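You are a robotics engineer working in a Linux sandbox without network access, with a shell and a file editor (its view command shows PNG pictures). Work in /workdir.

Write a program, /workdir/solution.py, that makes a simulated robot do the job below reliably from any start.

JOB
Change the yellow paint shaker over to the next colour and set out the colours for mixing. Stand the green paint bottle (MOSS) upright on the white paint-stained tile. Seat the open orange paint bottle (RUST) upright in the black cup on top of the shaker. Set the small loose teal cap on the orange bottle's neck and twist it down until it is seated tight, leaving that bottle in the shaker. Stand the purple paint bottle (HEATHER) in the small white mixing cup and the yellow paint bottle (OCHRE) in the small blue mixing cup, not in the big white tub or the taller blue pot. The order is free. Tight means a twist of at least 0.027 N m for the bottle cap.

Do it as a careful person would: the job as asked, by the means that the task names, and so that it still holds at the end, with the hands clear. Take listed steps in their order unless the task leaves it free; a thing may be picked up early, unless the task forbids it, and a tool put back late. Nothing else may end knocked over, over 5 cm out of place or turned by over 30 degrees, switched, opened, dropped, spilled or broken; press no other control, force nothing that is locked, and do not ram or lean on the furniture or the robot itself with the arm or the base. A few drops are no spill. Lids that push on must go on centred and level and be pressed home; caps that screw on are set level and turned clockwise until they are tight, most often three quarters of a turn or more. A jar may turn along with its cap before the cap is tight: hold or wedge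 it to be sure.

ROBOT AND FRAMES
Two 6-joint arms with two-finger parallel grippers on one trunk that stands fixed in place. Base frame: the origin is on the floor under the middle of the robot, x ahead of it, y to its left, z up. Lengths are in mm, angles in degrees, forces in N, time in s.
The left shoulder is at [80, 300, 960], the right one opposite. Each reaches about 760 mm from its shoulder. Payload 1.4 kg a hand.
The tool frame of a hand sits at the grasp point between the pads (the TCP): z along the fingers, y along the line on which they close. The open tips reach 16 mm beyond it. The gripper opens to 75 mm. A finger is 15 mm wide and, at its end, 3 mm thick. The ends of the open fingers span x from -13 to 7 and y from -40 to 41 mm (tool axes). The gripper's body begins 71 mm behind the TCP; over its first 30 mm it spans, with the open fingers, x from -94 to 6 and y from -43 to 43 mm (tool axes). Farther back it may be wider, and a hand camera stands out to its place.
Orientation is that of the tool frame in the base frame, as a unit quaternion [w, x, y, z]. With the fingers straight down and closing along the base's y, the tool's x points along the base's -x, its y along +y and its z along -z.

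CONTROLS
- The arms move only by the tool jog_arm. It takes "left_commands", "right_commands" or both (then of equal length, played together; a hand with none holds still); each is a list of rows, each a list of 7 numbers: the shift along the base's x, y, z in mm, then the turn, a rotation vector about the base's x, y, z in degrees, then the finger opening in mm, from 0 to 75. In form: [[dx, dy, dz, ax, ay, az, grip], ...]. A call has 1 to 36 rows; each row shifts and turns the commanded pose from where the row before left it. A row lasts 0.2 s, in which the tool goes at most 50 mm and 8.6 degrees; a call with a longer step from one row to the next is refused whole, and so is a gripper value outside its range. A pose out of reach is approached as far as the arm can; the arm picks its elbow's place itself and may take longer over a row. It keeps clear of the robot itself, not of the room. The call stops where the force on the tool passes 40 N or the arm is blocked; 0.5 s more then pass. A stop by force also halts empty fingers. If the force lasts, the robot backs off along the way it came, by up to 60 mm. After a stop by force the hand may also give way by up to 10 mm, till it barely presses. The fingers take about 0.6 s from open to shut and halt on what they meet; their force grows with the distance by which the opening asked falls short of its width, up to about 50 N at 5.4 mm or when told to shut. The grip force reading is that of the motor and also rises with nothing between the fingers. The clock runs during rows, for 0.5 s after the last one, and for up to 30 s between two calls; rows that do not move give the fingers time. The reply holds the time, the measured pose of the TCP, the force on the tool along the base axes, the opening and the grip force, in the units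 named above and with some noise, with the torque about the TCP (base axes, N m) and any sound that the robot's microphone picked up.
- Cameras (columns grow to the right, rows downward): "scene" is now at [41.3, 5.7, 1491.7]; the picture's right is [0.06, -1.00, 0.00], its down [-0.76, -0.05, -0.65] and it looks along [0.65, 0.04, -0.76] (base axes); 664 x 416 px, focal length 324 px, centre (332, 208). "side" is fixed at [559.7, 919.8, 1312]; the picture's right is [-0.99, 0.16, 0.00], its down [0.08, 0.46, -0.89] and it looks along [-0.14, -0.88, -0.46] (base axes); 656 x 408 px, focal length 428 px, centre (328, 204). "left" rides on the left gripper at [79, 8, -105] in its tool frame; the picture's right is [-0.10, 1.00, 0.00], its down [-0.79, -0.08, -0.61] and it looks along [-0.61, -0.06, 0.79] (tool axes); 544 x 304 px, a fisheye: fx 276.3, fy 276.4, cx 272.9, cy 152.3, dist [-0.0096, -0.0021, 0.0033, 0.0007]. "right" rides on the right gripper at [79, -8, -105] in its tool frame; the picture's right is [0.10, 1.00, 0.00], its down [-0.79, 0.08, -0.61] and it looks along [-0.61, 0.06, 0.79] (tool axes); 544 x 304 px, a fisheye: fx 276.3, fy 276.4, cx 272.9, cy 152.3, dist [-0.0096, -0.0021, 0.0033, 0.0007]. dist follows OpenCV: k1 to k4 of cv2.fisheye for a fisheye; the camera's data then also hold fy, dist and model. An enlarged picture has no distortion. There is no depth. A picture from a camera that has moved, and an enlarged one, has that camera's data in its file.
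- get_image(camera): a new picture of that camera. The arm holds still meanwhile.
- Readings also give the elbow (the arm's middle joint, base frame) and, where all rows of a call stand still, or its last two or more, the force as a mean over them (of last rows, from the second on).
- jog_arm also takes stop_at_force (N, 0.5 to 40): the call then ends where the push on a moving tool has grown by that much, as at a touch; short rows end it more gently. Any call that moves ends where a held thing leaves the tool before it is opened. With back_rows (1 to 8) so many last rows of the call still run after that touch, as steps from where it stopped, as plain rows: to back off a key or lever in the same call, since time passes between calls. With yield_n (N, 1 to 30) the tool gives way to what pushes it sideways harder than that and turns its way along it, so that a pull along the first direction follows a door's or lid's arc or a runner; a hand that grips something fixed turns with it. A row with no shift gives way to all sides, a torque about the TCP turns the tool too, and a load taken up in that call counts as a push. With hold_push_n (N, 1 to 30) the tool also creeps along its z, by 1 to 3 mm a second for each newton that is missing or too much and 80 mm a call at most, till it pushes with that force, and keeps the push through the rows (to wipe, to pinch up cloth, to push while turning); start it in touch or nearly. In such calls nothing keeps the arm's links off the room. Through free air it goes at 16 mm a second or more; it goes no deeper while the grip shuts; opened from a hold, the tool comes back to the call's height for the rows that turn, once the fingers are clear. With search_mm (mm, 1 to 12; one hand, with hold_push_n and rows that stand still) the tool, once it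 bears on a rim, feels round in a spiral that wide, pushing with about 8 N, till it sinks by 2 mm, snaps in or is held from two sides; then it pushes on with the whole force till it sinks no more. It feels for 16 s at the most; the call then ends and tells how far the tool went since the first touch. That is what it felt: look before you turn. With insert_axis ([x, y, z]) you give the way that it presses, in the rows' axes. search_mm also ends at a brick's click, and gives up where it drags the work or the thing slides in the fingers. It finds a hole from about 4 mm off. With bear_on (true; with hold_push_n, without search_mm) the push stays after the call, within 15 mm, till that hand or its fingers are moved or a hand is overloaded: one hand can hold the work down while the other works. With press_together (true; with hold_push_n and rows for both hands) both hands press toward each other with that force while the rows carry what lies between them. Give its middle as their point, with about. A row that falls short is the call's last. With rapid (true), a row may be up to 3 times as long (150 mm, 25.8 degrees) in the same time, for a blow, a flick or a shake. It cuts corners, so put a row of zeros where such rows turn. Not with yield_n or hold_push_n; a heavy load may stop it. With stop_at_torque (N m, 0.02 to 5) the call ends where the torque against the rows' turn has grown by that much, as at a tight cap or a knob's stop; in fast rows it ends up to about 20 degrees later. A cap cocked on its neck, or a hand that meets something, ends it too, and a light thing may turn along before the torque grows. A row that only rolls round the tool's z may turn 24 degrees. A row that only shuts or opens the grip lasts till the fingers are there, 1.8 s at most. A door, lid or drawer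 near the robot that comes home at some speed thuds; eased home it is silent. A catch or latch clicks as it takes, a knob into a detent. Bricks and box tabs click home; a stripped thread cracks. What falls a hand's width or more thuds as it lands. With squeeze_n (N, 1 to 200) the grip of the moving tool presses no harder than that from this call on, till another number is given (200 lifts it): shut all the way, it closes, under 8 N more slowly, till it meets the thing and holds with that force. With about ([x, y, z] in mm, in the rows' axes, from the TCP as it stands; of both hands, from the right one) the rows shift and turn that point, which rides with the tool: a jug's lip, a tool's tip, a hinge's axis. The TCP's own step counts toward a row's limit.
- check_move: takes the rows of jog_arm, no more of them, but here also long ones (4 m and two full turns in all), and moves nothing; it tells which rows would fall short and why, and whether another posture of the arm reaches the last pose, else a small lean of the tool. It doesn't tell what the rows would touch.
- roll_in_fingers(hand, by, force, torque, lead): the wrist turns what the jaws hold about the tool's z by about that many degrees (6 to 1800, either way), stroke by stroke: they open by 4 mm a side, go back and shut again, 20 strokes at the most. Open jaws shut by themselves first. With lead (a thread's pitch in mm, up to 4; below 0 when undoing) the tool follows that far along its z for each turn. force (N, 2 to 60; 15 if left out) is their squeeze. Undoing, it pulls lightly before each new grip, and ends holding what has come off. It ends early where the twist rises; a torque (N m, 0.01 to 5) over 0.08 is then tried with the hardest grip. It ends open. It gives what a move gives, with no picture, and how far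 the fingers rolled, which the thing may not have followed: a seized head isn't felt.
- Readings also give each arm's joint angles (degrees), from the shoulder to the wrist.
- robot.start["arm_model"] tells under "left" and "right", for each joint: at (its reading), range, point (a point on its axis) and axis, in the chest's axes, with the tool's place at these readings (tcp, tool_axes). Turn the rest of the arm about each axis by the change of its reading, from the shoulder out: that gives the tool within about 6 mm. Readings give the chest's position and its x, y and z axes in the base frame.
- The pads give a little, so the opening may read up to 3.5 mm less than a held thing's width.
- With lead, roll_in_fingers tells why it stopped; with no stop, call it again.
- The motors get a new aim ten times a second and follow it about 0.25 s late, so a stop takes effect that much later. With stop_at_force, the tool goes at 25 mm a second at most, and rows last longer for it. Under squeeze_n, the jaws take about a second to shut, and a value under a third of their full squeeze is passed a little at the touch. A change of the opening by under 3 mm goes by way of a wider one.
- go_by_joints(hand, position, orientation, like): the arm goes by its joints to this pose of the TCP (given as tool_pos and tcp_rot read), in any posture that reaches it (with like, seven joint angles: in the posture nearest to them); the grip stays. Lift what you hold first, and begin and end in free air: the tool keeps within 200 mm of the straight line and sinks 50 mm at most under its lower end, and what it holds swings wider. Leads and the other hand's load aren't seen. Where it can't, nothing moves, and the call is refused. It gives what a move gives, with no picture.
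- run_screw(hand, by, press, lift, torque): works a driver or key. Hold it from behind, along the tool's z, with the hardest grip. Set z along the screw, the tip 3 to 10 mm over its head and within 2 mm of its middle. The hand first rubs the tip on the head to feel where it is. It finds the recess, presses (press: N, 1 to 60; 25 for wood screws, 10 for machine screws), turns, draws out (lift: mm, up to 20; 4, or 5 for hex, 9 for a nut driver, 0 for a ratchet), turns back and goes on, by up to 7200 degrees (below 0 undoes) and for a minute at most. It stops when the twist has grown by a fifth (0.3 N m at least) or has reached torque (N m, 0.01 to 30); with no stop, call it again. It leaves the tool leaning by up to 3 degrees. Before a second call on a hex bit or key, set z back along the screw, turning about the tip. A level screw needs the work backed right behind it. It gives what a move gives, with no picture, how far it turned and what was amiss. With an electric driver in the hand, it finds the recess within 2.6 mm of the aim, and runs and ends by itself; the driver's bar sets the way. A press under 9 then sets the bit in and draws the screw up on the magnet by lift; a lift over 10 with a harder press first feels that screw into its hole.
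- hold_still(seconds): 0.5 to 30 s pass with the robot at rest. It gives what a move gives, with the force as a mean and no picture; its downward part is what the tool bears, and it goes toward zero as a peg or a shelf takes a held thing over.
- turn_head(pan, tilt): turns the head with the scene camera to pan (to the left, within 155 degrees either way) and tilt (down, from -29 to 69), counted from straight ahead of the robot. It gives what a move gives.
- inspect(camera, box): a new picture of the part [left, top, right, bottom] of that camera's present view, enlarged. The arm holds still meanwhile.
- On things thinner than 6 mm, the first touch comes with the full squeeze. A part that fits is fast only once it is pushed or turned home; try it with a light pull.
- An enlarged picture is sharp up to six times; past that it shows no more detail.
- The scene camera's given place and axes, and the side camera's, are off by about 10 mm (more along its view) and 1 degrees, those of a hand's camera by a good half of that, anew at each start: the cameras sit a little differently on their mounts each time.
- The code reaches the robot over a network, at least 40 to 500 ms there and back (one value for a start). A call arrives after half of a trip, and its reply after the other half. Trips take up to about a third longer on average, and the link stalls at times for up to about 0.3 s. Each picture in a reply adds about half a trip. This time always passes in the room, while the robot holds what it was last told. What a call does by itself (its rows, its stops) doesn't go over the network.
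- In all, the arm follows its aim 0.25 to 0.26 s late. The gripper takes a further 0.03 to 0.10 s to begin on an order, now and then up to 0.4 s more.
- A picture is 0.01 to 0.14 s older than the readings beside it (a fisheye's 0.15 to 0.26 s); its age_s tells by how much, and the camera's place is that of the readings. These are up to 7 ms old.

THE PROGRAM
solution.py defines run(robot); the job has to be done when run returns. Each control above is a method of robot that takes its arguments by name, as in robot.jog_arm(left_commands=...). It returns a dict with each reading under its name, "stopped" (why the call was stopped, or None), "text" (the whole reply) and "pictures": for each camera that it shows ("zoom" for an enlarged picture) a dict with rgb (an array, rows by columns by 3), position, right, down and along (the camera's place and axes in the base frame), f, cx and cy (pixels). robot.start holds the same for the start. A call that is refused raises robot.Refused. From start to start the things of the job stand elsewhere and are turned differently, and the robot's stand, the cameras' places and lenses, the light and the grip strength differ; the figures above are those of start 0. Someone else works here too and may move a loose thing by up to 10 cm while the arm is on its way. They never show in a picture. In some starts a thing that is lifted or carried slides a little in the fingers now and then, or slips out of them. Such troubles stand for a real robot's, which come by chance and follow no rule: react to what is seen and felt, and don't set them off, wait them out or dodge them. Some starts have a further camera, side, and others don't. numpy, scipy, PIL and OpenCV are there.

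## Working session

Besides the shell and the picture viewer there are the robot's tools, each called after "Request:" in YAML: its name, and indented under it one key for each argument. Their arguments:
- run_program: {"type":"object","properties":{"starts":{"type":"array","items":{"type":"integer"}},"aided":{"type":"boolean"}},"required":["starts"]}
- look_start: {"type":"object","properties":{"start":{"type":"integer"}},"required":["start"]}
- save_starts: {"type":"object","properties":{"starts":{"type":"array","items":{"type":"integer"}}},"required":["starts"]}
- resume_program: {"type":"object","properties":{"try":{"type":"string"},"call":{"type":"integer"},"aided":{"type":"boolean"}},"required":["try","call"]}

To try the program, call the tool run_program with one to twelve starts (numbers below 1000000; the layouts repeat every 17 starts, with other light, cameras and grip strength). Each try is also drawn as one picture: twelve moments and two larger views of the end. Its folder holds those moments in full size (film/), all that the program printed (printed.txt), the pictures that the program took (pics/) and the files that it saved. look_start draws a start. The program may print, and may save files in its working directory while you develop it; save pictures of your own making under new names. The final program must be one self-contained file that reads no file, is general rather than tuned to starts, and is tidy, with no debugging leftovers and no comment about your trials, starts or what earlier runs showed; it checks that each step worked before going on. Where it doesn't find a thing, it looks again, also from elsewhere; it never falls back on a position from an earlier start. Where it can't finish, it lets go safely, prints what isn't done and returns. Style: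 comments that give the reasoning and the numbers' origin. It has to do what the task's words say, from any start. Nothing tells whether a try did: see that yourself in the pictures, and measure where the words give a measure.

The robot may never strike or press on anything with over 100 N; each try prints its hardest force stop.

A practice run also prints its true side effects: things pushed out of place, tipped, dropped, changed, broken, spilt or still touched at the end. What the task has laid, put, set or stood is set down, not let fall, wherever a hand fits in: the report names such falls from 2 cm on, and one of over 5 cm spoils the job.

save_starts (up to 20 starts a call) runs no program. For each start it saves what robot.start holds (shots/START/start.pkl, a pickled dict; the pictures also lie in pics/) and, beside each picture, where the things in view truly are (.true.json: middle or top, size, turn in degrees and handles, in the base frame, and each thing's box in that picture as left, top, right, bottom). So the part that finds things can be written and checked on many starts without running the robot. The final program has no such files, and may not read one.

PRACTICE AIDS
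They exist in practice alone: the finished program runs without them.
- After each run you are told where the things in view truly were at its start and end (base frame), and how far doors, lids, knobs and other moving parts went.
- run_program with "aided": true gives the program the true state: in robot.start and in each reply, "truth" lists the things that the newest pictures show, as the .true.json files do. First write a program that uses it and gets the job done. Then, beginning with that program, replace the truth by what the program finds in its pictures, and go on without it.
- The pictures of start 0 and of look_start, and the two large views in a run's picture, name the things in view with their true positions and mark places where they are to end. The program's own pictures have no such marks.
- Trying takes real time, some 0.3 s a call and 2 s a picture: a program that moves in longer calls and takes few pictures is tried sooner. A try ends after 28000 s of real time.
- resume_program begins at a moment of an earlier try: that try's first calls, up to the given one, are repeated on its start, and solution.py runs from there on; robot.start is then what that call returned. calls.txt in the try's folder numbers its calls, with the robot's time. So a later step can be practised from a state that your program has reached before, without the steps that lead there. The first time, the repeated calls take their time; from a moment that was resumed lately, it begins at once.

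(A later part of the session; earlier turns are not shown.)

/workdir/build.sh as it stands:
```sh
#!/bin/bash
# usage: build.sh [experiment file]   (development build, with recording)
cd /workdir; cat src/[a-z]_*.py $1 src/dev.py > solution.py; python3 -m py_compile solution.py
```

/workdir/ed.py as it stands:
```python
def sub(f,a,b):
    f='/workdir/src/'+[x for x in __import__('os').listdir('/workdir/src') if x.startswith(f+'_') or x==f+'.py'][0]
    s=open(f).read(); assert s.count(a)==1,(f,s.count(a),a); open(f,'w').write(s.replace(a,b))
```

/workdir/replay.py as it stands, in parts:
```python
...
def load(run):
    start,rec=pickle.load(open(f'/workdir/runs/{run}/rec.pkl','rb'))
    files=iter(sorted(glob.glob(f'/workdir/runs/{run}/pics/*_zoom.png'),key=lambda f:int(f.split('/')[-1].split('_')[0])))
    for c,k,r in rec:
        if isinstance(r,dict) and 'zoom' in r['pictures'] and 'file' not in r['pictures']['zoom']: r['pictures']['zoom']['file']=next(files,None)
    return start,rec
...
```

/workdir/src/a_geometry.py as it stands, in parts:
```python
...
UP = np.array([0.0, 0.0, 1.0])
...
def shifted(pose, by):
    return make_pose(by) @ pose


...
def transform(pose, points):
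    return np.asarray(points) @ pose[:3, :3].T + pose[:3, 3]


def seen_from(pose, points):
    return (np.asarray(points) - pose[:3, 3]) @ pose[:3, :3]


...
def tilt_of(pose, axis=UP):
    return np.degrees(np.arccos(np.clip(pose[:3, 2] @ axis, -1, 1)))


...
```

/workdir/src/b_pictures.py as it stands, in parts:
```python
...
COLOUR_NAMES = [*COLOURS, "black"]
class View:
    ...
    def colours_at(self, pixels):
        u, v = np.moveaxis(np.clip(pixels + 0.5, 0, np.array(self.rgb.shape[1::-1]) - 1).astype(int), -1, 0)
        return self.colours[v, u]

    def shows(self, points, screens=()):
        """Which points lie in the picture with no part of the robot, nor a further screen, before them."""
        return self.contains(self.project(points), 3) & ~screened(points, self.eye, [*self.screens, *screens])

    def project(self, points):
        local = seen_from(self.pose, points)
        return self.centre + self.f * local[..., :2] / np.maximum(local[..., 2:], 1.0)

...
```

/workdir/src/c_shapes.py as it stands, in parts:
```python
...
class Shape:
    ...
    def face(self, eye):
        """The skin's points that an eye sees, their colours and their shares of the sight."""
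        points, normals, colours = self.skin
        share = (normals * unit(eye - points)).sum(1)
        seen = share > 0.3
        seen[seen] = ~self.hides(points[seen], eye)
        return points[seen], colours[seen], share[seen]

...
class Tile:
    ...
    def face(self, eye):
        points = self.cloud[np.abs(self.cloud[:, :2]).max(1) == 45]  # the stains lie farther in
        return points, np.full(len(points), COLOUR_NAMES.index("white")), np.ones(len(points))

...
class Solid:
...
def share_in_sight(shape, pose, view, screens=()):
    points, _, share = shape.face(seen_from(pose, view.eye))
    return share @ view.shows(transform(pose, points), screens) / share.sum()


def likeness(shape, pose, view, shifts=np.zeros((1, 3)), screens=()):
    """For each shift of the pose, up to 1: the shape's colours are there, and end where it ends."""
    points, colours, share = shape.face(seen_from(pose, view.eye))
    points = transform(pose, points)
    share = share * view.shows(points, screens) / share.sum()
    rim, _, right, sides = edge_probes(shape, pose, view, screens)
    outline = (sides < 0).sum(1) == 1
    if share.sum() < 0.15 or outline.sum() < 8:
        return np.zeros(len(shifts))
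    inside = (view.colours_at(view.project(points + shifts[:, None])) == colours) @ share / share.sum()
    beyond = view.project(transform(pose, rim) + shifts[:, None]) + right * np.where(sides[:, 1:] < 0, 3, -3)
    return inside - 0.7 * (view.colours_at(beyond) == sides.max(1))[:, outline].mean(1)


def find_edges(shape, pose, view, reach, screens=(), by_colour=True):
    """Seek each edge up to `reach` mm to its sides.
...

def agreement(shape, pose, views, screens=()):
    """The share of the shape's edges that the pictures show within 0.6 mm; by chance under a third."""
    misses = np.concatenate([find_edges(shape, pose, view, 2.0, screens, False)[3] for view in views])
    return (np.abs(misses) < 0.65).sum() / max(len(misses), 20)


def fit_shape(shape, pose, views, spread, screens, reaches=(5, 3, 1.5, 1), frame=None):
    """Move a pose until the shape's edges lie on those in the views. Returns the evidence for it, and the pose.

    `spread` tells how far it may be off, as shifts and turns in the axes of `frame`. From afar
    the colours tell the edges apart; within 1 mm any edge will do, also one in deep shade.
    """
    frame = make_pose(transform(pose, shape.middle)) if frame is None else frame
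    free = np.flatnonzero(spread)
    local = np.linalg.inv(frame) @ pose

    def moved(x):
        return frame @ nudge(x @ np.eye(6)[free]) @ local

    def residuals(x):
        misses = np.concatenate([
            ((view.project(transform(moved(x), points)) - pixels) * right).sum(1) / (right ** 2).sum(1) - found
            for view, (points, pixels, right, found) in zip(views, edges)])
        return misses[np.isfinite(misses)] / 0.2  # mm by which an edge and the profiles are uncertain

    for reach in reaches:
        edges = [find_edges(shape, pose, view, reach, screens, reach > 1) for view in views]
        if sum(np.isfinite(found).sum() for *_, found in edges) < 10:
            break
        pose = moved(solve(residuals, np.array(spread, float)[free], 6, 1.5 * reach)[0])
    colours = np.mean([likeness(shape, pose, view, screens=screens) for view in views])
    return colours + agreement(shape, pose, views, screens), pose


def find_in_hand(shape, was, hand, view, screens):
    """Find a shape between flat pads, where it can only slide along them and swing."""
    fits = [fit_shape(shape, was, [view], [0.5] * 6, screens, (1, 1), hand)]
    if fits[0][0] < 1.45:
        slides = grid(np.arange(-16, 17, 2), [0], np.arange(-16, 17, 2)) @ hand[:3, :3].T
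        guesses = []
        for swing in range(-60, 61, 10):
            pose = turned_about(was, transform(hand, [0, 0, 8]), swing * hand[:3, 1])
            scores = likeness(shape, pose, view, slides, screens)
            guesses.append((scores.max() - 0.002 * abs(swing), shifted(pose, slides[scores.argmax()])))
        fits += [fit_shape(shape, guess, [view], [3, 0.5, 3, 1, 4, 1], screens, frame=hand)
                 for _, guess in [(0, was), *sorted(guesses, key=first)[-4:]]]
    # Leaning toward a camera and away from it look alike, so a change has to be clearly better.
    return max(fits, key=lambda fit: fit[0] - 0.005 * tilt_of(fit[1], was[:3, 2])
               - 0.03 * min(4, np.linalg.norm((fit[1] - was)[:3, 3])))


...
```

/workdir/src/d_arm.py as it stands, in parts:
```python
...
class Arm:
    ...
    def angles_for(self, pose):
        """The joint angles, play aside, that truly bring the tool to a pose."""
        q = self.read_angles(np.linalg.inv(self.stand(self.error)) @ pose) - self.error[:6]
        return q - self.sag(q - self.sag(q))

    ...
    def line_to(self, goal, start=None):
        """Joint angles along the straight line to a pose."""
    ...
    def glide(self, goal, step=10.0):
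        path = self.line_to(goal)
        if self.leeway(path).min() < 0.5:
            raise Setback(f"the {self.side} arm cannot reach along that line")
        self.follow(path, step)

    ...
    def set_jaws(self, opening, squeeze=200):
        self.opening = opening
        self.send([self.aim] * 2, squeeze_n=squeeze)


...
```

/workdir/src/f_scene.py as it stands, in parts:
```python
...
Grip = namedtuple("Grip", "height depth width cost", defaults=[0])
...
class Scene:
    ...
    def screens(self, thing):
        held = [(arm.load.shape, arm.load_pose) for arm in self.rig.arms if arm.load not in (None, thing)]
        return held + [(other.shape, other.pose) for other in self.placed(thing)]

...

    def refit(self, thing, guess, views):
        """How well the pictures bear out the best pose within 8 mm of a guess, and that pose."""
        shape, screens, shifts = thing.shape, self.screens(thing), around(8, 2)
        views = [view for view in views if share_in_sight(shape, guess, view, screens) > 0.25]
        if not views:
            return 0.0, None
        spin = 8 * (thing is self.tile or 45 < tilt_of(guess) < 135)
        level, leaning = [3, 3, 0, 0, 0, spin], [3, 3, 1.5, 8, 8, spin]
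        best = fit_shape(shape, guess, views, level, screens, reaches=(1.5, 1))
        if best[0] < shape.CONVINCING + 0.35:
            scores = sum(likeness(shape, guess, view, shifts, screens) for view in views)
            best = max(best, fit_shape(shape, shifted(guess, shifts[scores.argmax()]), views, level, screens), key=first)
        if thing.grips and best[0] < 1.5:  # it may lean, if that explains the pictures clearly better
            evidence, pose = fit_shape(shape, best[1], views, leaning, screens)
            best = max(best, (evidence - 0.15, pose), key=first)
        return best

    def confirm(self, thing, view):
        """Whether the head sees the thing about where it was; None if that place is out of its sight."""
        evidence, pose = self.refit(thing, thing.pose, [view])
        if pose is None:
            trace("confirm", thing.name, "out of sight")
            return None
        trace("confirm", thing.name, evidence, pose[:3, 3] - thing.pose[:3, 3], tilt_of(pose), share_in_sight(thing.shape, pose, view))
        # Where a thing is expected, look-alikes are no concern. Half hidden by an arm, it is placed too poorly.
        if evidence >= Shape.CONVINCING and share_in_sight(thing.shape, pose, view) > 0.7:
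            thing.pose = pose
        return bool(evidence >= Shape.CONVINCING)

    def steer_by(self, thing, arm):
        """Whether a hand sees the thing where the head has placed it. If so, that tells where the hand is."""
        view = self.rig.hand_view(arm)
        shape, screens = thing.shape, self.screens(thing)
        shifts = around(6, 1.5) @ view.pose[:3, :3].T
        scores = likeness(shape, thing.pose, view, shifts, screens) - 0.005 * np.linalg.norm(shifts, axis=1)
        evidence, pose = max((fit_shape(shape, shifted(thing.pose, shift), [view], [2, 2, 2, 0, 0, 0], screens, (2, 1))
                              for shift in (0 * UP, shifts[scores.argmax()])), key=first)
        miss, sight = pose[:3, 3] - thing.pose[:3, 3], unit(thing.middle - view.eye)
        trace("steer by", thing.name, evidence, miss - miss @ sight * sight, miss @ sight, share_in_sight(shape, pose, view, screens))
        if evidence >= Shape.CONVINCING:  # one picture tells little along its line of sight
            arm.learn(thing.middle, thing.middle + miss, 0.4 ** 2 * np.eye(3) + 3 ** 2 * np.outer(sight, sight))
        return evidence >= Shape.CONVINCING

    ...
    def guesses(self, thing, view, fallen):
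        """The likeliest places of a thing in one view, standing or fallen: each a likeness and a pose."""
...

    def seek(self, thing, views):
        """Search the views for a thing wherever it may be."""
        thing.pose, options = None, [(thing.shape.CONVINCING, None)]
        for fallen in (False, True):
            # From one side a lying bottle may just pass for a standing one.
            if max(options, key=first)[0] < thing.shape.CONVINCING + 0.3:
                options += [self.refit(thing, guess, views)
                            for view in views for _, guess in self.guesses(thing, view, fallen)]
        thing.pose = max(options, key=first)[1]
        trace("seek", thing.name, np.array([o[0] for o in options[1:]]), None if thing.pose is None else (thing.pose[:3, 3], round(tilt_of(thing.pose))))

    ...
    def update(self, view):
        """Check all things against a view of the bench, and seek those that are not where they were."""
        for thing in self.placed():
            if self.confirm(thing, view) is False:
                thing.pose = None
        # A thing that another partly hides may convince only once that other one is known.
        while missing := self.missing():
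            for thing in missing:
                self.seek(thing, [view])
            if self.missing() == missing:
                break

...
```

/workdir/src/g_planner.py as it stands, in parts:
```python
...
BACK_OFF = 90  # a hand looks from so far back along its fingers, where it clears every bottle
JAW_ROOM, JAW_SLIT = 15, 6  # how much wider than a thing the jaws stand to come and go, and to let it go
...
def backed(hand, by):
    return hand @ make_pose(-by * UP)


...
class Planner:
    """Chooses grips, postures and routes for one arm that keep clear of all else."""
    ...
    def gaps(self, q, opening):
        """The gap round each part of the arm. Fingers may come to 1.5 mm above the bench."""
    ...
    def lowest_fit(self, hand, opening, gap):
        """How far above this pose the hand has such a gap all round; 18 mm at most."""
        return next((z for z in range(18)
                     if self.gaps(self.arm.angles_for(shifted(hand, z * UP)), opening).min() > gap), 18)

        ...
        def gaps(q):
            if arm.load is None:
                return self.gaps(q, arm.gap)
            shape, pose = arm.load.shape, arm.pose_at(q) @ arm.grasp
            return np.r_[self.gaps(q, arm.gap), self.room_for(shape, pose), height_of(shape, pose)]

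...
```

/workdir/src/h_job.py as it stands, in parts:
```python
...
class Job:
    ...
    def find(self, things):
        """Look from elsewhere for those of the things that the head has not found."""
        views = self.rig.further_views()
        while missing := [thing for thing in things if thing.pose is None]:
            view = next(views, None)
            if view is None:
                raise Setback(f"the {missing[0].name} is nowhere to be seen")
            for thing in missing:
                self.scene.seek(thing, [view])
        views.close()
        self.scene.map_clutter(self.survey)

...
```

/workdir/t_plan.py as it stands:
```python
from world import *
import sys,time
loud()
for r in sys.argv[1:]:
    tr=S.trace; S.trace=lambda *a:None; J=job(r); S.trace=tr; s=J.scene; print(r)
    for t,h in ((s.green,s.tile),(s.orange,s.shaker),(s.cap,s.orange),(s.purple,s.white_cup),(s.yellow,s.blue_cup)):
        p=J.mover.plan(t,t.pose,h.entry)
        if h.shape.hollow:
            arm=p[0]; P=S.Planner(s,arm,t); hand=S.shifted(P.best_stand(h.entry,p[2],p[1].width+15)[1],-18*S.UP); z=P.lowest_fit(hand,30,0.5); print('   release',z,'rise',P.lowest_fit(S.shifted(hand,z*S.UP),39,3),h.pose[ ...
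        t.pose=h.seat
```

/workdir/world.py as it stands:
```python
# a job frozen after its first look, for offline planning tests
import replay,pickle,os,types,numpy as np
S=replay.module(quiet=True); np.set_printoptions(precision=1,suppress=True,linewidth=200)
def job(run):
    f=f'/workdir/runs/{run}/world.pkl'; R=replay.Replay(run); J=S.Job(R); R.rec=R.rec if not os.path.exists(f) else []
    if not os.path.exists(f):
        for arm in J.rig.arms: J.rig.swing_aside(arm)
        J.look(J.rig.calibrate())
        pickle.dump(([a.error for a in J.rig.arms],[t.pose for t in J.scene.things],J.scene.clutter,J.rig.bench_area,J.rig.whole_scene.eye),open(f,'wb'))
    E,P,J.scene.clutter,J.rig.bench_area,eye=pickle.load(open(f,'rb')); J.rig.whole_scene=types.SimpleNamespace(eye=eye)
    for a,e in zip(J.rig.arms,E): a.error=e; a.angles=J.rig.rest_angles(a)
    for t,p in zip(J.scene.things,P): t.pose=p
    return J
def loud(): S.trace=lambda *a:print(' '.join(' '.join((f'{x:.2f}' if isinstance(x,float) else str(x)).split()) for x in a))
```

```bash
cd /workdir && python3 - <<'EOF'
from ed import sub
sub('f','Grip(36, 6.5, 25), Grip(61','Grip(37, 6.5, 25), Grip(61')
sub('f',"so far above it that jaws round a bottle's body can open over the rim.","so far above it that jaws round a bottle's body clear the rim.")
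sub('g','JAW_ROOM, JAW_SLIT = 15, 6  # how much wider than a thing the jaws stand to come and go, and to let it go','JAW_ROOM, JAW_SLIT = 15, 5  # how much wider than a thing the jaws stand to come and go, and inside a cup')
sub('g','''    def lowest_fit(self, hand, opening, gap):
        """How far above this pose the hand has such a gap all round; 18 mm at most."""
        return next((z for z in range(18)
                     if self.gaps(self.arm.angles_for(shifted(hand, z * UP)), opening).min() > gap), 18)
''','''    def lowest_fit(self, hand, opening):
        """How far above this pose the jaws can open so wide; 15 mm at most."""
        return next((z for z in range(15)
                     if self.gaps(self.arm.angles_for(shifted(hand, z * UP)), opening)[:2].min() > 3), 15)
''')
sub('h','arm.gap + JAW_SLIT, 0.5))','arm.gap + JAW_SLIT))')
sub('h','''        opening = np.clip(arm.gap + JAW_ROOM, 30, 75)
        rise = Planner(self.scene, arm).lowest_fit(arm.pose, opening, 3) if pose is not None else 0
        if arm.load is not None:
            arm.load.pose, arm.load = pose, None
        if rise:
            arm.set_jaws(min(arm.gap + JAW_SLIT, 75))
            arm.glide(shifted(arm.pose, (rise + 2) * UP), 3)
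        arm.set_jaws(opening)
        path = arm.line_to(backed(arm.pose, BACK_OFF))
''','''        hand, opening = arm.pose, np.clip(arm.gap + JAW_ROOM, 30, 75)
        if pose is not None and Planner(self.scene, arm).lowest_fit(shifted(hand, -2 * UP), opening):
            # Opened wide inside a cup, the fingers would wedge in it and carry it off.
            hand, opening = shifted(hand, 6 * UP), arm.gap + JAW_SLIT
        arm.set_jaws(opening)
        if arm.load is not None:
            arm.load.pose, arm.load = pose, None
        path = arm.line_to(backed(hand, BACK_OFF), hand)
''')
sub('dev',"_REC.append((name, k, r))","_REC.append((name, k, {**r, 'pictures': {n: {a: b for a, b in p.items() if a != 'rgb'} for n, p in r['pictures'].items()}}))")
EOF
./build.sh; sed -i 's/z=P.lowest_fit(hand,30,0.5)/z=P.lowest_fit(hand,29.1)/; s/,39,3)/,39)/' t_plan.py; OMP_NUM_THREADS=1 timeout 550 python3 t_plan.py $(ls runs/*/world.pkl | cut -d/ -f2) | grep release; grep -E 'seek|SETBACK|STEP|plan ' runs/017_start29/notes.txt | sed -n '18,50p' | cut -c1-220
```

```text
   release 8 rise 8 [ 515.5 -462.4  800. ]
   release 8 rise 8 [ 560.6 -124.3  800. ]
   release 8 rise 8 [ 593.8 -382.7  800. ]
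   release 11 rise 4 [ 727.5 -211.6  800. ]
   release 8 rise 8 [ 633.4 -390.6  800. ]
   release 8 rise 8 [ 586.  -225.1  800. ]
   release 8 rise 8 [ 614.9 -454.4  800. ]
   release 8 rise 8 [ 559.4 -112.9  800. ]
[247 464s] STEP stand the purple bottle in the white cup
[247 464s] plan purple bottle 3.89 ('right', (36, 6.5, 25, 0), 45, -10)
[290 536s] seek white cup [0.61 0. 0.64 0.84 0.81] None
[290 536s] seek purple bottle [0.54 1.27 0.7 0.62 0.67 0.62 0.7 ] (array([518.84, 198.8 , 866. ]), 0)
[290 536s] seek white cup [0.61 0. 0.64 0.84 0.81] None
[290 536s] STEP stand the purple bottle in the white cup
[300 564s] seek white cup [0.61 0.68 0.64 0.61 0.63] None
[317 601s] seek white cup [0.56 0.6 0.79 0.84 0.87] None
[317 601s] seek white cup [0. 0.47 0.63 0.66 0.49] None
[317 601s] seek white cup [0.45 0.6 0.59 0.77 0.87] None
[317 601s] seek white cup [0.78 0.69 0.79] None
[317 601s] seek white cup [0.56 0.42 0.59 0.67 0.79] None
[317 601s] seek white cup [0.53 0.7 0.53 0.53 0.68] None
[317 601s] seek white cup [0.62 0.7 0.71 0.86 0.48] None
[317 601s] seek white cup [0.93 0. 1.19 1.17 1.21] (array([ 831.02, -153.27, 800. ]), 0)
[317 601s] plan purple bottle inf None
[317 601s] plan purple bottle inf None
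[317 601s] plan purple bottle inf None
[317 601s] plan purple bottle inf None
[317 601s] plan purple bottle inf None
[317 601s] plan purple bottle inf None
[317 601s] plan purple bottle inf None
[317 601s] plan purple bottle inf None
[317 601s] plan purple bottle inf None
[317 601s] plan purple bottle inf None
[317 601s] plan purple bottle inf None
[317 601s] plan purple bottle inf None
[317 601s] plan purple bottle inf None
[317 601s] plan purple bottle inf None
[317 601s] plan purple bottle inf None
[317 601s] plan purple bottle inf None
[317 601s] plan purple bottle inf None
[317 601s] plan purple bottle inf None
```

```bash
cd /workdir && grep -A14 'STEP stand the yellow' runs/017_start29/notes.txt | grep -v TRUTH| head -34 | cut -c1-200; sed -n '/^class View/,/^def stitch/p' src/b_pictures.py; sed -n '1,/^class View/p' src/b_pictures.py
```

```text
[325 601s] STEP stand the yellow bottle in the blue cup
[325 601s] plan yellow bottle 3.97 ('right', (36, 6.5, 25, 0), 45, 10)
[325 601s] travel right 0 0
[328 621s] confirm yellow bottle 1.48 [0.02 0. 0. ] 0.00 1.00
[329 621s] reg right [1.27 0.65 2.4 ]
[329 621s] steer by yellow bottle 0.65 [-0.01 0.04 -0. ] -5.91 1.00
[331 625s] reg right [-0.2 -0.13 0.29]
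[331 625s] steer by yellow bottle 0.43 [-0.31 6.62 5.63] -9.32 1.00
[332 625s] confirm yellow bottle out of sight
[333 625s] reg right [-0.13 -0.07 0.12]
[333 625s] steer by yellow bottle 0.53 [-1.19 6.76 2.38] -0.56 1.00
[333 625s] SETBACK the yellow bottle is not where it was
--
[344 640s] STEP stand the yellow bottle in the blue cup
[344 640s] plan yellow bottle 3.94 ('right', (36, 6.5, 25, 0), 45, 10)
[344 640s] travel right 0 0
[347 654s] confirm yellow bottle 1.46 [0. 0.01 0. ] 0.00 0.99
[348 654s] reg right [0.16 0.18 0.01]
[348 654s] steer by yellow bottle 0.62 [0.12 0.18 0.36] -5.35 1.00
[350 658s] reg right [ 0.05 0.27 -0.01]
[350 658s] steer by yellow bottle 0.46 [-0.81 7.02 4.06] -1.62 1.00
[351 658s] confirm yellow bottle out of sight
[352 658s] reg right [-0.05 0.01 0.01]
[352 658s] steer by yellow bottle 0.44 [ 1.14 -0.35 4.03] -2.87 1.00
[352 658s] SETBACK the yellow bottle is not where it was
--
[433 775s] STEP stand the yellow bottle in the blue cup
[433 775s] plan yellow bottle 3.94 ('right', (36, 6.5, 25, 0), 45, 10)
[433 775s] travel right 0 0
[436 791s] confirm yellow bottle 1.56 [-0.06 -0. 0. ] 0.00 0.94
[437 791s] reg right [ 0.07 -0.07 0.05]
[437 791s] steer by yellow bottle 1.62 [-0.11 0.32 -0.07] -0.62 1.00
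[439 795s] reg right [-0.08 0.4 -0.23]
[439 795s] steer by yellow bottle 1.50 [0.01 0.16 0.2 ] -0.61 1.00
class View:
    """An enlarged, hence undistorted, picture with the best known pose of its camera."""

    def __init__(self, picture, camera):
        self.camera, self.rgb, self.f = camera, picture["rgb"], picture["f"]
        self.centre = np.array([picture["cx"], picture["cy"]]) - 0.5
        self.pose = self.told = told_pose(picture)
        self.gain = np.ones(3)
        self.screens = []  # the robot's own parts as they stood, each a (Solid, pose)

    @property
    def eye(self):
        return self.pose[:3, 3]

    @cached_property
    def tones(self):
        """Log colours, in which a shadow shifts all three alike; the offset tames dark noise."""
        return np.log(cv2.GaussianBlur((self.rgb * self.gain).astype(np.float32), (0, 0), 0.7) + 12)

    @cached_property
    def colours(self):
        red, green, blue = cv2.split(self.tones)
        hue = red - green + 1j * (green - blue)
        nearest = np.argmin([abs(hue - pale - np.clip(((hue - pale) / (full - pale)).real, 0, 1) * (full - pale))
                             for pale, full in COLOURS.values()], axis=0)
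        dull = np.isin(nearest, [COLOUR_NAMES.index("white"), COLOUR_NAMES.index("wood")])
        return np.where(dull & (green < np.log(72)), COLOUR_NAMES.index("black"), nearest)

    def colours_at(self, pixels):
        u, v = np.moveaxis(np.clip(pixels + 0.5, 0, np.array(self.rgb.shape[1::-1]) - 1).astype(int), -1, 0)
        return self.colours[v, u]

    def shows(self, points, screens=()):
        """Which points lie in the picture with no part of the robot, nor a further screen, before them."""
        return self.contains(self.project(points), 3) & ~screened(points, self.eye, [*self.screens, *screens])

    def project(self, points):
        local = seen_from(self.pose, points)
        return self.centre + self.f * local[..., :2] / np.maximum(local[..., 2:], 1.0)

    def rays(self, pixels):
        """Directions in the camera's own axes."""
        flat = (np.asarray(pixels, float) - self.centre) / self.f
        return np.concatenate([flat, np.ones_like(flat[..., :1])], -1)

    def hit(self, pixels, height):
        return meet_level(self.pose, self.rays(pixels), height)

    def contains(self, pixels, border=1):
        size = np.array(self.rgb.shape[1::-1])
        return ((pixels >= border) & (pixels <= size - 1 - border)).all(-1)


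def screened(points, eye, screens):
    """Which points one of the screens, each a body and its pose, hides from the eye."""
    hidden = np.zeros(points.shape[:-1], bool)
    for body, pose in screens:
        local, local_eye = seen_from(pose, points), seen_from(pose, eye)
        near = np.linalg.norm(np.cross(body.middle - local, unit(local_eye - local)), axis=-1) < body.size
        if near.any():
            hidden[near] |= body.hides(local[near], local_eye)
    return hidden


def stitch(views):

# ---------------------------------------------------------------- pictures

def told_pose(picture):
    axes = np.array([picture["right"], picture["down"], picture["along"]]).T
    return make_pose(picture["position"], Rotation.from_matrix(axes).as_matrix())


# Each colour's log(red / green) + i log(green / blue) once the wood is balanced, from
# washed out by gloss to full: read off the things in head and hand pictures.
COLOURS = {"teal": (-0.13 + 0.02j, -0.46 - 0.08j), "blue": (-0.1 - 0.08j, -0.42 - 0.29j),
           "green": (-0.02 + 0.35j, -0.12 + 0.6j), "orange": (0.5 + 0.48j, 0.69 + 0.74j),
           "purple": (0.33 - 0.15j, 0.41 - 0.43j), "yellow": (0.3 + 0.62j, 0.37 + 0.93j),
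           "white": (0.02 + 0j, 0.14 + 0.17j), "wood": (0.21 + 0.28j, 0.27 + 0.37j),
           "mat": (0.6 - 0.3j, 0.9 - 0.48j)}
COLOUR_NAMES = [*COLOURS, "black"]


class View:
```

```bash
cd /workdir && python3 - <<'EOF'
from ed import sub
sub('c','''def likeness(shape''','''def colour_share(shape, colour, pose, view, screens):
    """Of the surface in sight that should have this colour, the share that has it."""
    points, colours, _ = shape.face(seen_from(pose, view.eye))
    points = transform(pose, points)
    points = points[(colours == COLOUR_NAMES.index(colour)) & view.shows(points, screens)]
    return (view.colours_at(view.project(points)) == COLOUR_NAMES.index(colour)).sum() / max(len(points), 1)


def likeness(shape''')
sub('f','''        thing.pose = max(options, key=first)[1]
''','''        # Caps, labels and outlines are the same on all bottles: only the paint tells them apart.
        thing.pose = next(pose for _, pose in sorted(options, key=first, reverse=True) if pose is None
                          or colour_share(thing.shape, thing.colour, pose, view, self.screens(thing)) > 0.25)
''')
sub('f','''    def seek(self, thing, views):
        """Search the views for a thing wherever it may be."""''','''    def seek(self, thing, view):
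        """Search the view for a thing wherever it may be."""''')
sub('f','''                options += [self.refit(thing, guess, views)
                            for view in views for _, guess in self.guesses(thing, view, fallen)]''','''                options += [self.refit(thing, guess, view) for _, guess in self.guesses(thing, view, fallen)]''')
sub('f','self.seek(thing, [view])','self.seek(thing, view)')
sub('h','self.scene.seek(thing, [view])','self.scene.seek(thing, view)')
# one view everywhere
sub('f','''    def refit(self, thing, guess, views):
        """How well the pictures bear out''','''    def refit(self, thing, guess, view):
        """How well the view bears out''')
sub('f','''        views = [view for view in views if share_in_sight(shape, guess, view, screens) > 0.25]
        if not views:
''','''        if share_in_sight(shape, guess, view, screens) < 0.25:
''')
sub('f','fit_shape(shape, guess, views, level','fit_shape(shape, guess, view, level')
sub('f','scores = sum(likeness(shape, guess, view, shifts, screens) for view in views)','guess = shifted(guess, shifts[likeness(shape, guess, view, shifts, screens).argmax()])')
sub('f','fit_shape(shape, shifted(guess, shifts[scores.argmax()]), views, level','fit_shape(shape, guess, view, level')
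sub('f','best[1], views, leaning','best[1], view, leaning')
sub('f','self.refit(thing, thing.pose, [view])','self.refit(thing, thing.pose, view)')
sub('f','shifted(thing.pose, shift), [view],','shifted(thing.pose, shift), view,')
sub('f','tilt_of(pose), share_in_sight(thing.shape, pose, view))','tilt_of(pose), share_in_sight(thing.shape, pose, view), "col", colour_share(thing.shape, thing.colour, pose, view, self.screens(thing)))')
sub('c','''def agreement(shape, pose, views, screens=()):
    """The share of the shape's edges that the pictures show within 0.6 mm; by chance under a third."""
    misses = np.concatenate([find_edges(shape, pose, view, 2.0, screens, False)[3] for view in views])''','''def agreement(shape, pose, view, screens=()):
    """The share of the shape's edges that the view shows within 0.65 mm; by chance under a third."""
    *_, misses = find_edges(shape, pose, view, 2.0, screens, False)''')
sub('c','def fit_shape(shape, pose, views,','def fit_shape(shape, pose, view,')
sub('c','on those in the views.','on those in the view.')
sub('c','''        misses = np.concatenate([
            ((view.project(transform(moved(x), points)) - pixels) * right).sum(1) / (right ** 2).sum(1) - found
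            for view, (points, pixels, right, found) in zip(views, edges)])
''','''        misses = ((view.project(transform(moved(x), points)) - pixels) * right).sum(1) / (right ** 2).sum(1) - found
''')
sub('c','''        edges = [find_edges(shape, pose, view, reach, screens, reach > 1) for view in views]
        if sum(np.isfinite(found).sum() for *_, found in edges) < 10:''','''        points, pixels, right, found = find_edges(shape, pose, view, reach, screens, reach > 1)
        if np.isfinite(found).sum() < 10:''')
sub('c','''    colours = np.mean([likeness(shape, pose, view, screens=screens) for view in views])
    return colours + agreement(shape, pose, views, screens), pose''','''    return likeness(shape, pose, view, screens=screens)[0] + agreement(shape, pose, view, screens), pose''')
sub('c','fit_shape(shape, was, [view],','fit_shape(shape, was, view,')
sub('c','fit_shape(shape, guess, [view],','fit_shape(shape, guess, view,')
s=open('src/h_job.py').read().replace('[view]','view'); open('src/h_job.py','w').write(s)
EOF
./build.sh; grep -n '\[view\]\|views' src/[cfgh]*.py; cat t_job.py; cat replay.py
```

```text
src/h_job.py:364:        views = self.rig.further_views()
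src/h_job.py:366:            view = next(views, None)
src/h_job.py:371:        views.close()
import replay,sys,os,time,numpy as np
S=replay.module(); os.chdir('/tmp')
for s in sys.argv[1:]:
    t=time.time()
    try: S.run(replay.Replay(s,int(os.environ.get('STOP',10**9))))
    except replay.Done: pass
    print('cpu',time.time()-t)
import pickle,cv2,glob,importlib.util,sys,os,numpy as np
class Done(BaseException): pass
def load(run):
    start,rec=pickle.load(open(f'/workdir/runs/{run}/rec.pkl','rb'))
    files=iter(sorted(glob.glob(f'/workdir/runs/{run}/pics/*_zoom.png'),key=lambda f:int(f.split('/')[-1].split('_')[0])))
    for c,k,r in rec:
        if isinstance(r,dict) and 'zoom' in r['pictures'] and 'file' not in r['pictures']['zoom']: r['pictures']['zoom']['file']=next(files,None)
    return start,rec
def withpic(run,i,r):
    for n,p in r['pictures'].items():
        if 'rgb' not in p: p['rgb']=cv2.imread(p['file'])[...,::-1].copy()
    return r
class Replay:
    class Refused(Exception): pass
    def __init__(s,run,stop=10**9): s.run=run; s.start,s.rec=load(run); s.i=0; s.replay=True; s.stop=stop
    def __getattr__(s,name):
        def f(**k):
            if s.i>=min(len(s.rec),s.stop): raise Done()
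            c,_,r=s.rec[s.i]
            if c!=name: print('replay diverged at',s.i,c,name); raise Done()
            s.i+=1
            if isinstance(r,str): raise s.Refused(r)
            return withpic(s.run,s.i-1,r)
        return f
def module(path='/workdir/solution.py',quiet=False):
    sp=importlib.util.spec_from_file_location('S',path); S=importlib.util.module_from_spec(sp); sys.modules['S']=S; sp.loader.exec_module(S)
    S.trace=(lambda *a:None) if quiet else (lambda *a:print(' '.join(' '.join((f'{x:.2f}' if isinstance(x,float) else str(x)).split()) for x in a)))
    return S
```

```bash
cd /workdir && cp solution.py old/sol_018.py && STOP=60 OMP_NUM_THREADS=1 /usr/bin/time -v python3 t_job.py 017_start22 2>&1 | grep -E 'seek|Maximum res|cpu|Error|confirm' | cut -c1-150
```

```text
(no output)
```

```bash
cd /workdir && sed -i "s/print('cpu',time.time()-t)/print('cpu',time.time()-t,'MB',__import__('resource').getrusage(0).ru_maxrss\/1000)/" t_job.py && STOP=60 OMP_NUM_THREADS=1 python3 t_job.py 017_start22 2>&1 | grep -E 'seek|cpu|Error|confirm|File' | cut -c1-150
```

```text
seek shaker [0.44 0.72 1.64] (array([509.39, 205.25, 800. ]), 0)
seek tile [2. 1.37 2. 2. 2. ] (array([515.54, 480.82, 800. ]), 0)
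seek white cup [0.73 0.88 0.91 0.83 1.61] (array([ 698.67, -283.77, 800. ]), 0)
seek blue cup [1.61] (array([ 604.41, -279.72, 800. ]), 0)
seek green bottle [1.63] (array([509.72, 205.29, 866. ]), 0)
seek purple bottle [0.46 0.62 0.92 1.33 1.53] (array([ 479.41, -343.92, 800. ]), 0)
seek yellow bottle [1.44] (array([ 477.04, -204.32, 800. ]), 0)
seek orange bottle [0.69 1.46 1.46] (array([569.9 , 319.38, 800. ]), 0)
seek cap [1.78] (array([448.13, 304.05, 800. ]), 0)
confirm green bottle 1.43 [-0.21 0.01 0. ] 0.00 0.89 col 0.97
confirm tile 2.00 [ 0.04 -0.29 0. ] 0.00 0.89 col 1.00
cpu 16.102362871170044 MB 371.788
```

Request:
run_program:
  starts: [21,23,24,27,28,29,30,31]
  aided: true

```text
start 21: the program ran to its end; ended at 511 s after 314 calls; force stops 0; side effects: none; picture: runs/018_start21/film.png
truly, at the start (base frame, mm): paint bottle middle [520.0, 200.0, 900.0], turned -90.0 degrees; palette tile middle [506.0, 527.0, 803.0], turned -151.0 degrees; paint bottle middle [552.0, 292.0, 834.0], turned 168.0 degrees; paint shaker cup top [520.0, 200.0, 866.0], turned -90.0 degrees; paint bottle middle [480.0, -350.0, 834.0], turned -90.0 degrees; mixing cup middle [596.0, -343.0, 821.0], turned -58.0 degrees; paint bottle middle [480.0, -210.0, 834.0], turned -90.0 degrees; mixing cup middle [471.0, -88.0, 821.0], turned 97.0 degrees; bottle cap middle [480.0, -350.0, 863.0], turned -90.0 degrees; bottle cap middle [480.0, -210.0, 863.0], turned -90.0 degrees; bottle cap middle [460.0, 300.0, 811.0], turned -90.0 degrees; bottle cap middle [520.0, 200.0, 929.0], turned -90.0 degrees; shaker cup middle [520.0, 200.0, 865.0], slid to -0.0 (shut 0.0, open 4.0); paint shaker middle [520.0, 200.0, 828.0], turned -90.0 degrees
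truly, at the end (base frame, mm): paint bottle middle [506.0, 526.0, 841.0], turned -50.0 degrees; palette tile middle [506.0, 527.0, 803.0], turned -151.0 degrees; paint bottle middle [517.0, 200.0, 900.0], turned 167.0 degrees; paint shaker cup top [520.0, 200.0, 866.0], turned -90.0 degrees; paint bottle middle [595.0, -343.0, 838.0], turned -80.0 degrees; mixing cup middle [597.0, -344.0, 821.0], turned -58.0 degrees; paint bottle middle [468.0, -90.0, 838.0], turned -69.0 degrees; mixing cup middle [471.0, -88.0, 821.0], turned 97.0 degrees; bottle cap middle [506.0, 526.0, 870.0], turned -50.0 degrees
truly, parts that move: shaker cup slides from 0 (shut) to 4 (open) mm: -0 at the start, -0 to 0.2 on the way, -0 at the end; second bench drawer unit drawer slides from 0 (shut) to 475 (open) mm: 0 at the start, 0 to 0 on the way, 0 at the end
The cap turned by 360 degrees and then held against 0.08 N m.
The job is done.

start 23: the program ran to its end; ended at 559 s after 302 calls; force stops 0; side effects: none; picture: runs/018_start23/film.png
truly, at the start (base frame, mm): paint bottle middle [520.0, 150.0, 900.0], turned -90.0 degrees; palette tile middle [408.0, 390.0, 803.0], turned -174.0 degrees; paint bottle middle [519.0, 243.0, 834.0], turned 17.0 degrees; paint shaker cup top [520.0, 150.0, 866.0], turned -90.0 degrees; paint bottle middle [480.0, -400.0, 834.0], turned -90.0 degrees; mixing cup middle [642.0, -384.0, 821.0], turned -77.0 degrees; paint bottle middle [480.0, -260.0, 834.0], turned -90.0 degrees; mixing cup middle [594.0, -219.0, 821.0], turned -31.0 degrees; bottle cap middle [480.0, -260.0, 863.0], turned -90.0 degrees; bottle cap middle [460.0, 250.0, 811.0], turned -90.0 degrees; bottle cap middle [480.0, -400.0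, 863.0], turned -90.0 degrees; shaker cup middle [520.0, 150.0, 865.0], slid to -0.0 (shut 0.0, open 4.0); bottle cap middle [520.0, 150.0, 929.0], turned -90.0 degrees; paint shaker middle [520.0, 150.0, 828.0], turned -90.0 degrees; left-hand brick wing wall middle [695.0, 376.0, 806.0], turned -87.0 degrees; right-hand brick wing wall middle [690.0, 446.0, 806.0], turned -93.0 degrees
truly, at the end (base frame, mm): paint bottle middle [406.0, 390.0, 841.0], turned -55.0 degrees; palette tile middle [408.0, 390.0, 803.0], turned -174.0 degrees; paint bottle middle [519.0, 152.0, 900.0], turned 7.0 degrees; paint shaker cup top [520.0, 150.0, 866.0], turned -90.0 degrees; paint bottle middle [640.0, -384.0, 838.0], turned -89.0 degrees; mixing cup middle [642.0, -384.0, 821.0], turned -76.0 degrees; paint bottle middle [592.0, -221.0, 838.0], turned -91.0 degrees; mixing cup middle [594.0, -219.0, 821.0], turned -30.0 degrees; bottle cap middle [406.0, 390.0, 870.0], turned -55.0 degrees
truly, parts that move: shaker cup slides from 0 (shut) to 4 (open) mm: -0 at the start, -0 to 0.4 on the way, -0 at the end; second bench drawer unit drawer slides from 0 (shut) to 475 (open) mm: 0 at the start, 0 to 0 on the way, 0 at the end
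The cap turned by 364 degrees and then held against 0.08 N m.
The job is done.

start 24: the program ran to its end; ended at 587 s after 328 calls; force stops 0; side effects: none; picture: runs/018_start24/film.png
truly, at the start (base frame, mm): paint bottle middle [520.0, 150.0, 900.0], turned -90.0 degrees; palette tile middle [535.0, 407.0, 803.0], turned -91.0 degrees; paint bottle middle [575.0, 322.0, 834.0], turned -138.0 degrees; paint shaker cup top [520.0, 150.0, 866.0], turned -90.0 degrees; paint bottle middle [480.0, -400.0, 834.0], turned -90.0 degrees; mixing cup middle [634.0, -442.0, 821.0], turned 63.0 degrees; paint bottle middle [480.0, -260.0, 834.0], turned -90.0 degrees; mixing cup middle [571.0, -101.0, 821.0], turned 50.0 degrees; bottle cap middle [460.0, 250.0, 811.0], turned -90.0 degrees; bottle cap middle [520.0, 150.0, 929.0], turned -90.0 degrees; shaker cup middle [520.0, 150.0, 865.0], slid to -0.0 (shut 0.0, open 4.0); bottle cap middle [480.0, -260.0, 863.0], turned -90.0 degrees; paint shaker middle [520.0, 150.0, 828.0], turned -90.0 degrees; bottle cap middle [480.0, -400.0, 863.0], turned -90.0 degrees
truly, at the end (base frame, mm): paint bottle middle [533.0, 407.0, 841.0], turned -63.0 degrees; palette tile middle [535.0, 407.0, 803.0], turned -91.0 degrees; paint bottle middle [518.0, 152.0, 900.0], turned -169.0 degrees; paint shaker cup top [520.0, 150.0, 866.0], turned -90.0 degrees; paint bottle middle [632.0, -442.0, 838.0], turned -80.0 degrees; mixing cup middle [634.0, -442.0, 821.0], turned 63.0 degrees; paint bottle middle [569.0, -102.0, 838.0], turned -70.0 degrees; mixing cup middle [571.0, -101.0, 821.0], turned 50.0 degrees
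truly, parts that move: shaker cup slides from 0 (shut) to 4 (open) mm: -0 at the start, -0 to 0.1 on the way, -0 at the end; second bench drawer unit drawer slides from 0 (shut) to 475 (open) mm: 0 at the start, 0 to 0 on the way, 0 at the end
The cap turned by 364 degrees and then held against 0.08 N m.
The job is done.

start 27: the program ran to its end; ended at 513 s after 313 calls; force stops 0; side effects: none; picture: runs/018_start27/film.png
truly, at the start (base frame, mm): paint bottle middle [520.0, 150.0, 900.0], turned -90.0 degrees; palette tile middle [492.0, 457.0, 803.0], turned 174.0 degrees; paint bottle middle [552.0, 249.0, 834.0], turned 155.0 degrees; paint shaker cup top [520.0, 150.0, 866.0], turned -90.0 degrees; paint bottle middle [480.0, -400.0, 834.0], turned -90.0 degrees; mixing cup middle [572.0, -365.0, 821.0], turned -1.0 degrees; paint bottle middle [480.0, -260.0, 834.0], turned -90.0 degrees; mixing cup middle [628.0, -267.0, 821.0], turned -59.0 degrees; bottle cap middle [480.0, -260.0, 863.0], turned -90.0 degrees; bottle cap middle [460.0, 250.0, 811.0], turned -90.0 degrees; bottle cap middle [520.0, 150.0, 929.0], turned -90.0 degrees; bottle cap middle [480.0, -400.0, 863.0], turned -90.0 degrees; shaker cup middle [520.0, 150.0, 865.0], slid to -0.0 (shut 0.0, open 4.0); paint shaker middle [520.0, 150.0, 828.0], turned -90.0 degrees
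truly, at the end (base frame, mm): paint bottle middle [490.0, 456.0, 841.0], turned -45.0 degrees; palette tile middle [492.0, 457.0, 803.0], turned 174.0 degrees; paint bottle middle [517.0, 152.0, 900.0], turned 135.0 degrees; paint shaker cup top [520.0, 150.0, 866.0], turned -90.0 degrees; paint bottle middle [570.0, -364.0, 838.0], turned -90.0 degrees; mixing cup middle [572.0, -365.0, 821.0], turned -1.0 degrees; paint bottle middle [625.0, -268.0, 838.0], turned -100.0 degrees; mixing cup middle [628.0, -267.0, 821.0], turned -59.0 degrees; bottle cap middle [490.0, 456.0, 870.0], turned -45.0 degrees
truly, parts that move: shaker cup slides from 0 (shut) to 4 (open) mm: -0 at the start, -0 to -0 on the way, -0 at the end; second bench drawer unit drawer slides from 0 (shut) to 475 (open) mm: 0 at the start, 0 to 0 on the way, 0 at the end
The cap turned by 371 degrees and then held against 0.08 N m.
The job is done.

start 28: the program ran to its end; ended at 609 s after 335 calls; force stops 0; side effects: none; picture: runs/018_start28/film.png
truly, at the start (base frame, mm): paint bottle middle [520.0, 200.0, 900.0], turned -90.0 degrees; palette tile middle [483.0, 455.0, 803.0], turned -32.0 degrees; paint bottle middle [514.0, 319.0, 834.0], turned -161.0 degrees; paint shaker cup top [520.0, 200.0, 866.0], turned -90.0 degrees; paint bottle middle [480.0, -350.0, 834.0], turned -90.0 degrees; mixing cup middle [491.0, -278.0, 821.0], turned 112.0 degrees; paint bottle middle [480.0, -210.0, 834.0], turned -90.0 degrees; mixing cup middle [689.0, -130.0, 821.0], turned -59.0 degrees; bottle cap middle [480.0, -210.0, 863.0], turned -90.0 degrees; bottle cap middle [460.0, 300.0, 811.0], turned -90.0 degrees; bottle cap middle [480.0, -350.0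, 863.0], turned -90.0 degrees; bottle cap middle [520.0, 200.0, 929.0], turned -90.0 degrees; shaker cup middle [520.0, 200.0, 865.0], slid to -0.0 (shut 0.0, open 4.0); paint shaker middle [520.0, 200.0, 828.0], turned -90.0 degrees
truly, at the end (base frame, mm): paint bottle middle [483.0, 454.0, 841.0], turned -61.0 degrees; palette tile middle [483.0, 455.0, 803.0], turned -32.0 degrees; paint bottle middle [520.0, 200.0, 900.0], turned -171.0 degrees; paint shaker cup top [520.0, 200.0, 866.0], turned -90.0 degrees; paint bottle middle [492.0, -279.0, 838.0], turned -80.0 degrees; mixing cup middle [491.0, -278.0, 821.0], turned 112.0 degrees; paint bottle middle [687.0, -131.0, 838.0], turned -81.0 degrees; mixing cup middle [689.0, -130.0, 821.0], turned -59.0 degrees; bottle cap middle [483.0, 454.0, 870.0], turned -61.0 degrees
truly, parts that move: shaker cup slides from 0 (shut) to 4 (open) mm: -0 at the start, -0 to 0.1 on the way, -0 at the end; top bench drawer unit drawer slides from 0 (shut) to 475 (open) mm: 0 at the start, 0 to 0 on the way, 0 at the end; second bench drawer unit drawer slides from 0 (shut) to 475 (open) mm: 0 at the start, 0 to 0 on the way, 0 at the end
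The cap turned by 374 degrees and then held against 0.08 N m.
The job is done.

start 29: the program ran to its end; ended at 577 s after 318 calls; force stops 0; side effects: none; picture: runs/018_start29/film.png
truly, at the start (base frame, mm): paint bottle middle [520.0, 200.0, 900.0], turned -90.0 degrees; palette tile middle [501.0, 427.0, 803.0], turned 67.0 degrees; paint bottle middle [511.0, 282.0, 834.0], turned 50.0 degrees; paint shaker cup top [520.0, 200.0, 866.0], turned -90.0 degrees; paint bottle middle [480.0, -350.0, 834.0], turned -90.0 degrees; mixing cup middle [673.0, -385.0, 821.0], turned -107.0 degrees; paint bottle middle [480.0, -210.0, 834.0], turned -90.0 degrees; mixing cup middle [663.0, -184.0, 821.0], turned 48.0 degrees; bottle cap middle [520.0, 200.0, 929.0], turned -90.0 degrees; bottle cap middle [460.0, 300.0, 811.0], turned -90.0 degrees; shaker cup middle [520.0, 200.0, 865.0], slid to -0.0 (shut 0.0, open 4.0); bottle cap middle [480.0, -210.0, 863.0], turned -90.0 degrees; paint shaker middle [520.0, 200.0, 828.0], turned -90.0 degrees; bottle cap middle [480.0, -350.0, 863.0], turned -90.0 degrees
truly, at the end (base frame, mm): paint bottle middle [500.0, 426.0, 841.0], turned -63.0 degrees; palette tile middle [501.0, 427.0, 803.0], turned 67.0 degrees; paint bottle middle [518.0, 201.0, 900.0], turned 101.0 degrees; paint shaker cup top [520.0, 200.0, 866.0], turned -90.0 degrees; paint bottle middle [669.0, -384.0, 838.0], turned -90.0 degrees; mixing cup middle [673.0, -385.0, 821.0], turned -107.0 degrees; paint bottle middle [663.0, -183.0, 838.0], turned -91.0 degrees; mixing cup middle [663.0, -184.0, 821.0], turned 48.0 degrees; bottle cap middle [500.0, 426.0, 870.0], turned -63.0 degrees
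truly, parts that move: shaker cup slides from 0 (shut) to 4 (open) mm: -0 at the start, -0 to 0.1 on the way, -0 at the end; second bench drawer unit drawer slides from 0 (shut) to 475 (open) mm: 0 at the start, 0 to 0 on the way, 0 at the end
The cap turned by 368 degrees and then held against 0.08 N m.
The job is done.

start 30: the program ran to its end; ended at 590 s after 331 calls; force stops 0; side effects: none; picture: runs/018_start30/film.png
truly, at the start (base frame, mm): paint bottle middle [520.0, 150.0, 900.0], turned -90.0 degrees; palette tile middle [460.0, 437.0, 803.0], turned 108.0 degrees; paint bottle middle [528.0, 284.0, 834.0], turned -140.0 degrees; paint shaker cup top [520.0, 150.0, 866.0], turned -90.0 degrees; paint bottle middle [480.0, -400.0, 834.0], turned -90.0 degrees; mixing cup middle [630.0, -341.0, 821.0], turned -100.0 degrees; paint bottle middle [480.0, -260.0, 834.0], turned -90.0 degrees; mixing cup middle [557.0, -265.0, 821.0], turned 148.0 degrees; bottle cap middle [460.0, 250.0, 811.0], turned -90.0 degrees; bottle cap middle [520.0, 150.0, 929.0], turned -90.0 degrees; shaker cup middle [520.0, 150.0, 865.0], slid to -0.0 (shut 0.0, open 4.0); bottle cap middle [480.0, -260.0, 863.0], turned -90.0 degrees; paint shaker middle [520.0, 150.0, 828.0], turned -90.0 degrees; bottle cap middle [480.0, -400.0, 863.0], turned -90.0 degrees
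truly, at the end (base frame, mm): paint bottle middle [458.0, 437.0, 841.0], turned -54.0 degrees; palette tile middle [460.0, 437.0, 803.0], turned 108.0 degrees; paint bottle middle [517.0, 152.0, 900.0], turned -160.0 degrees; paint shaker cup top [520.0, 150.0, 866.0], turned -90.0 degrees; paint bottle middle [628.0, -340.0, 838.0], turned -92.0 degrees; mixing cup middle [630.0, -341.0, 821.0], turned -100.0 degrees; paint bottle middle [558.0, -264.0, 838.0], turned -91.0 degrees; mixing cup middle [557.0, -265.0, 821.0], turned 148.0 degrees; bottle cap middle [458.0, 437.0, 870.0], turned -54.0 degrees
truly, parts that move: shaker cup slides from 0 (shut) to 4 (open) mm: -0 at the start, -0 to 1.2 on the way, -0 at the end; second bench drawer unit drawer slides from 0 (shut) to 475 (open) mm: 0 at the start, 0 to 0 on the way, 0 at the end
Setback while trying to twist the cap tight: the right arm cannot reach along that line.
The job is done.

start 31: the program ran to its end; ended at 638 s after 290 calls; force stops 0; side effects: none; picture: runs/018_start31/film.png
truly, at the start (base frame, mm): paint bottle middle [520.0, 150.0, 900.0], turned -90.0 degrees; palette tile middle [517.0, 366.0, 803.0], turned 120.0 degrees; paint bottle middle [569.0, 254.0, 834.0], turned 133.0 degrees; paint shaker cup top [520.0, 150.0, 866.0], turned -90.0 degrees; paint bottle middle [480.0, -400.0, 834.0], turned -90.0 degrees; mixing cup middle [591.0, -466.0, 821.0], turned -94.0 degrees; paint bottle middle [480.0, -260.0, 834.0], turned -90.0 degrees; mixing cup middle [564.0, -138.0, 821.0], turned 95.0 degrees; bottle cap middle [480.0, -260.0, 863.0], turned -90.0 degrees; bottle cap middle [480.0, -400.0, 863.0], turned -90.0 degrees; bottle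 cap middle [460.0, 250.0, 811.0], turned -90.0 degrees; bottle cap middle [520.0, 150.0, 929.0], turned -90.0 degrees; shaker cup middle [520.0, 150.0, 865.0], slid to -0.0 (shut 0.0, open 4.0); paint shaker middle [520.0, 150.0, 828.0], turned -90.0 degrees
truly, at the end (base frame, mm): paint bottle middle [515.0, 366.0, 841.0], turned -59.0 degrees; palette tile middle [517.0, 366.0, 803.0], turned 120.0 degrees; paint bottle middle [520.0, 149.0, 900.0], turned 121.0 degrees; paint shaker cup top [520.0, 150.0, 866.0], turned -90.0 degrees; paint bottle middle [591.0, -467.0, 838.0], turned -89.0 degrees; mixing cup middle [591.0, -466.0, 821.0], turned -94.0 degrees; paint bottle middle [561.0, -140.0, 838.0], turned -81.0 degrees; mixing cup middle [564.0, -138.0, 821.0], turned 95.0 degrees
truly, parts that move: shaker cup slides from 0 (shut) to 4 (open) mm: -0 at the start, -0 to -0 on the way, -0 at the end; second bench drawer unit drawer slides from 0 (shut) to 475 (open) mm: 0 at the start, 0 to 0 on the way, 0 at the end
The cap turned by 359 degrees and then held against 0.08 N m.
The job is done.
```

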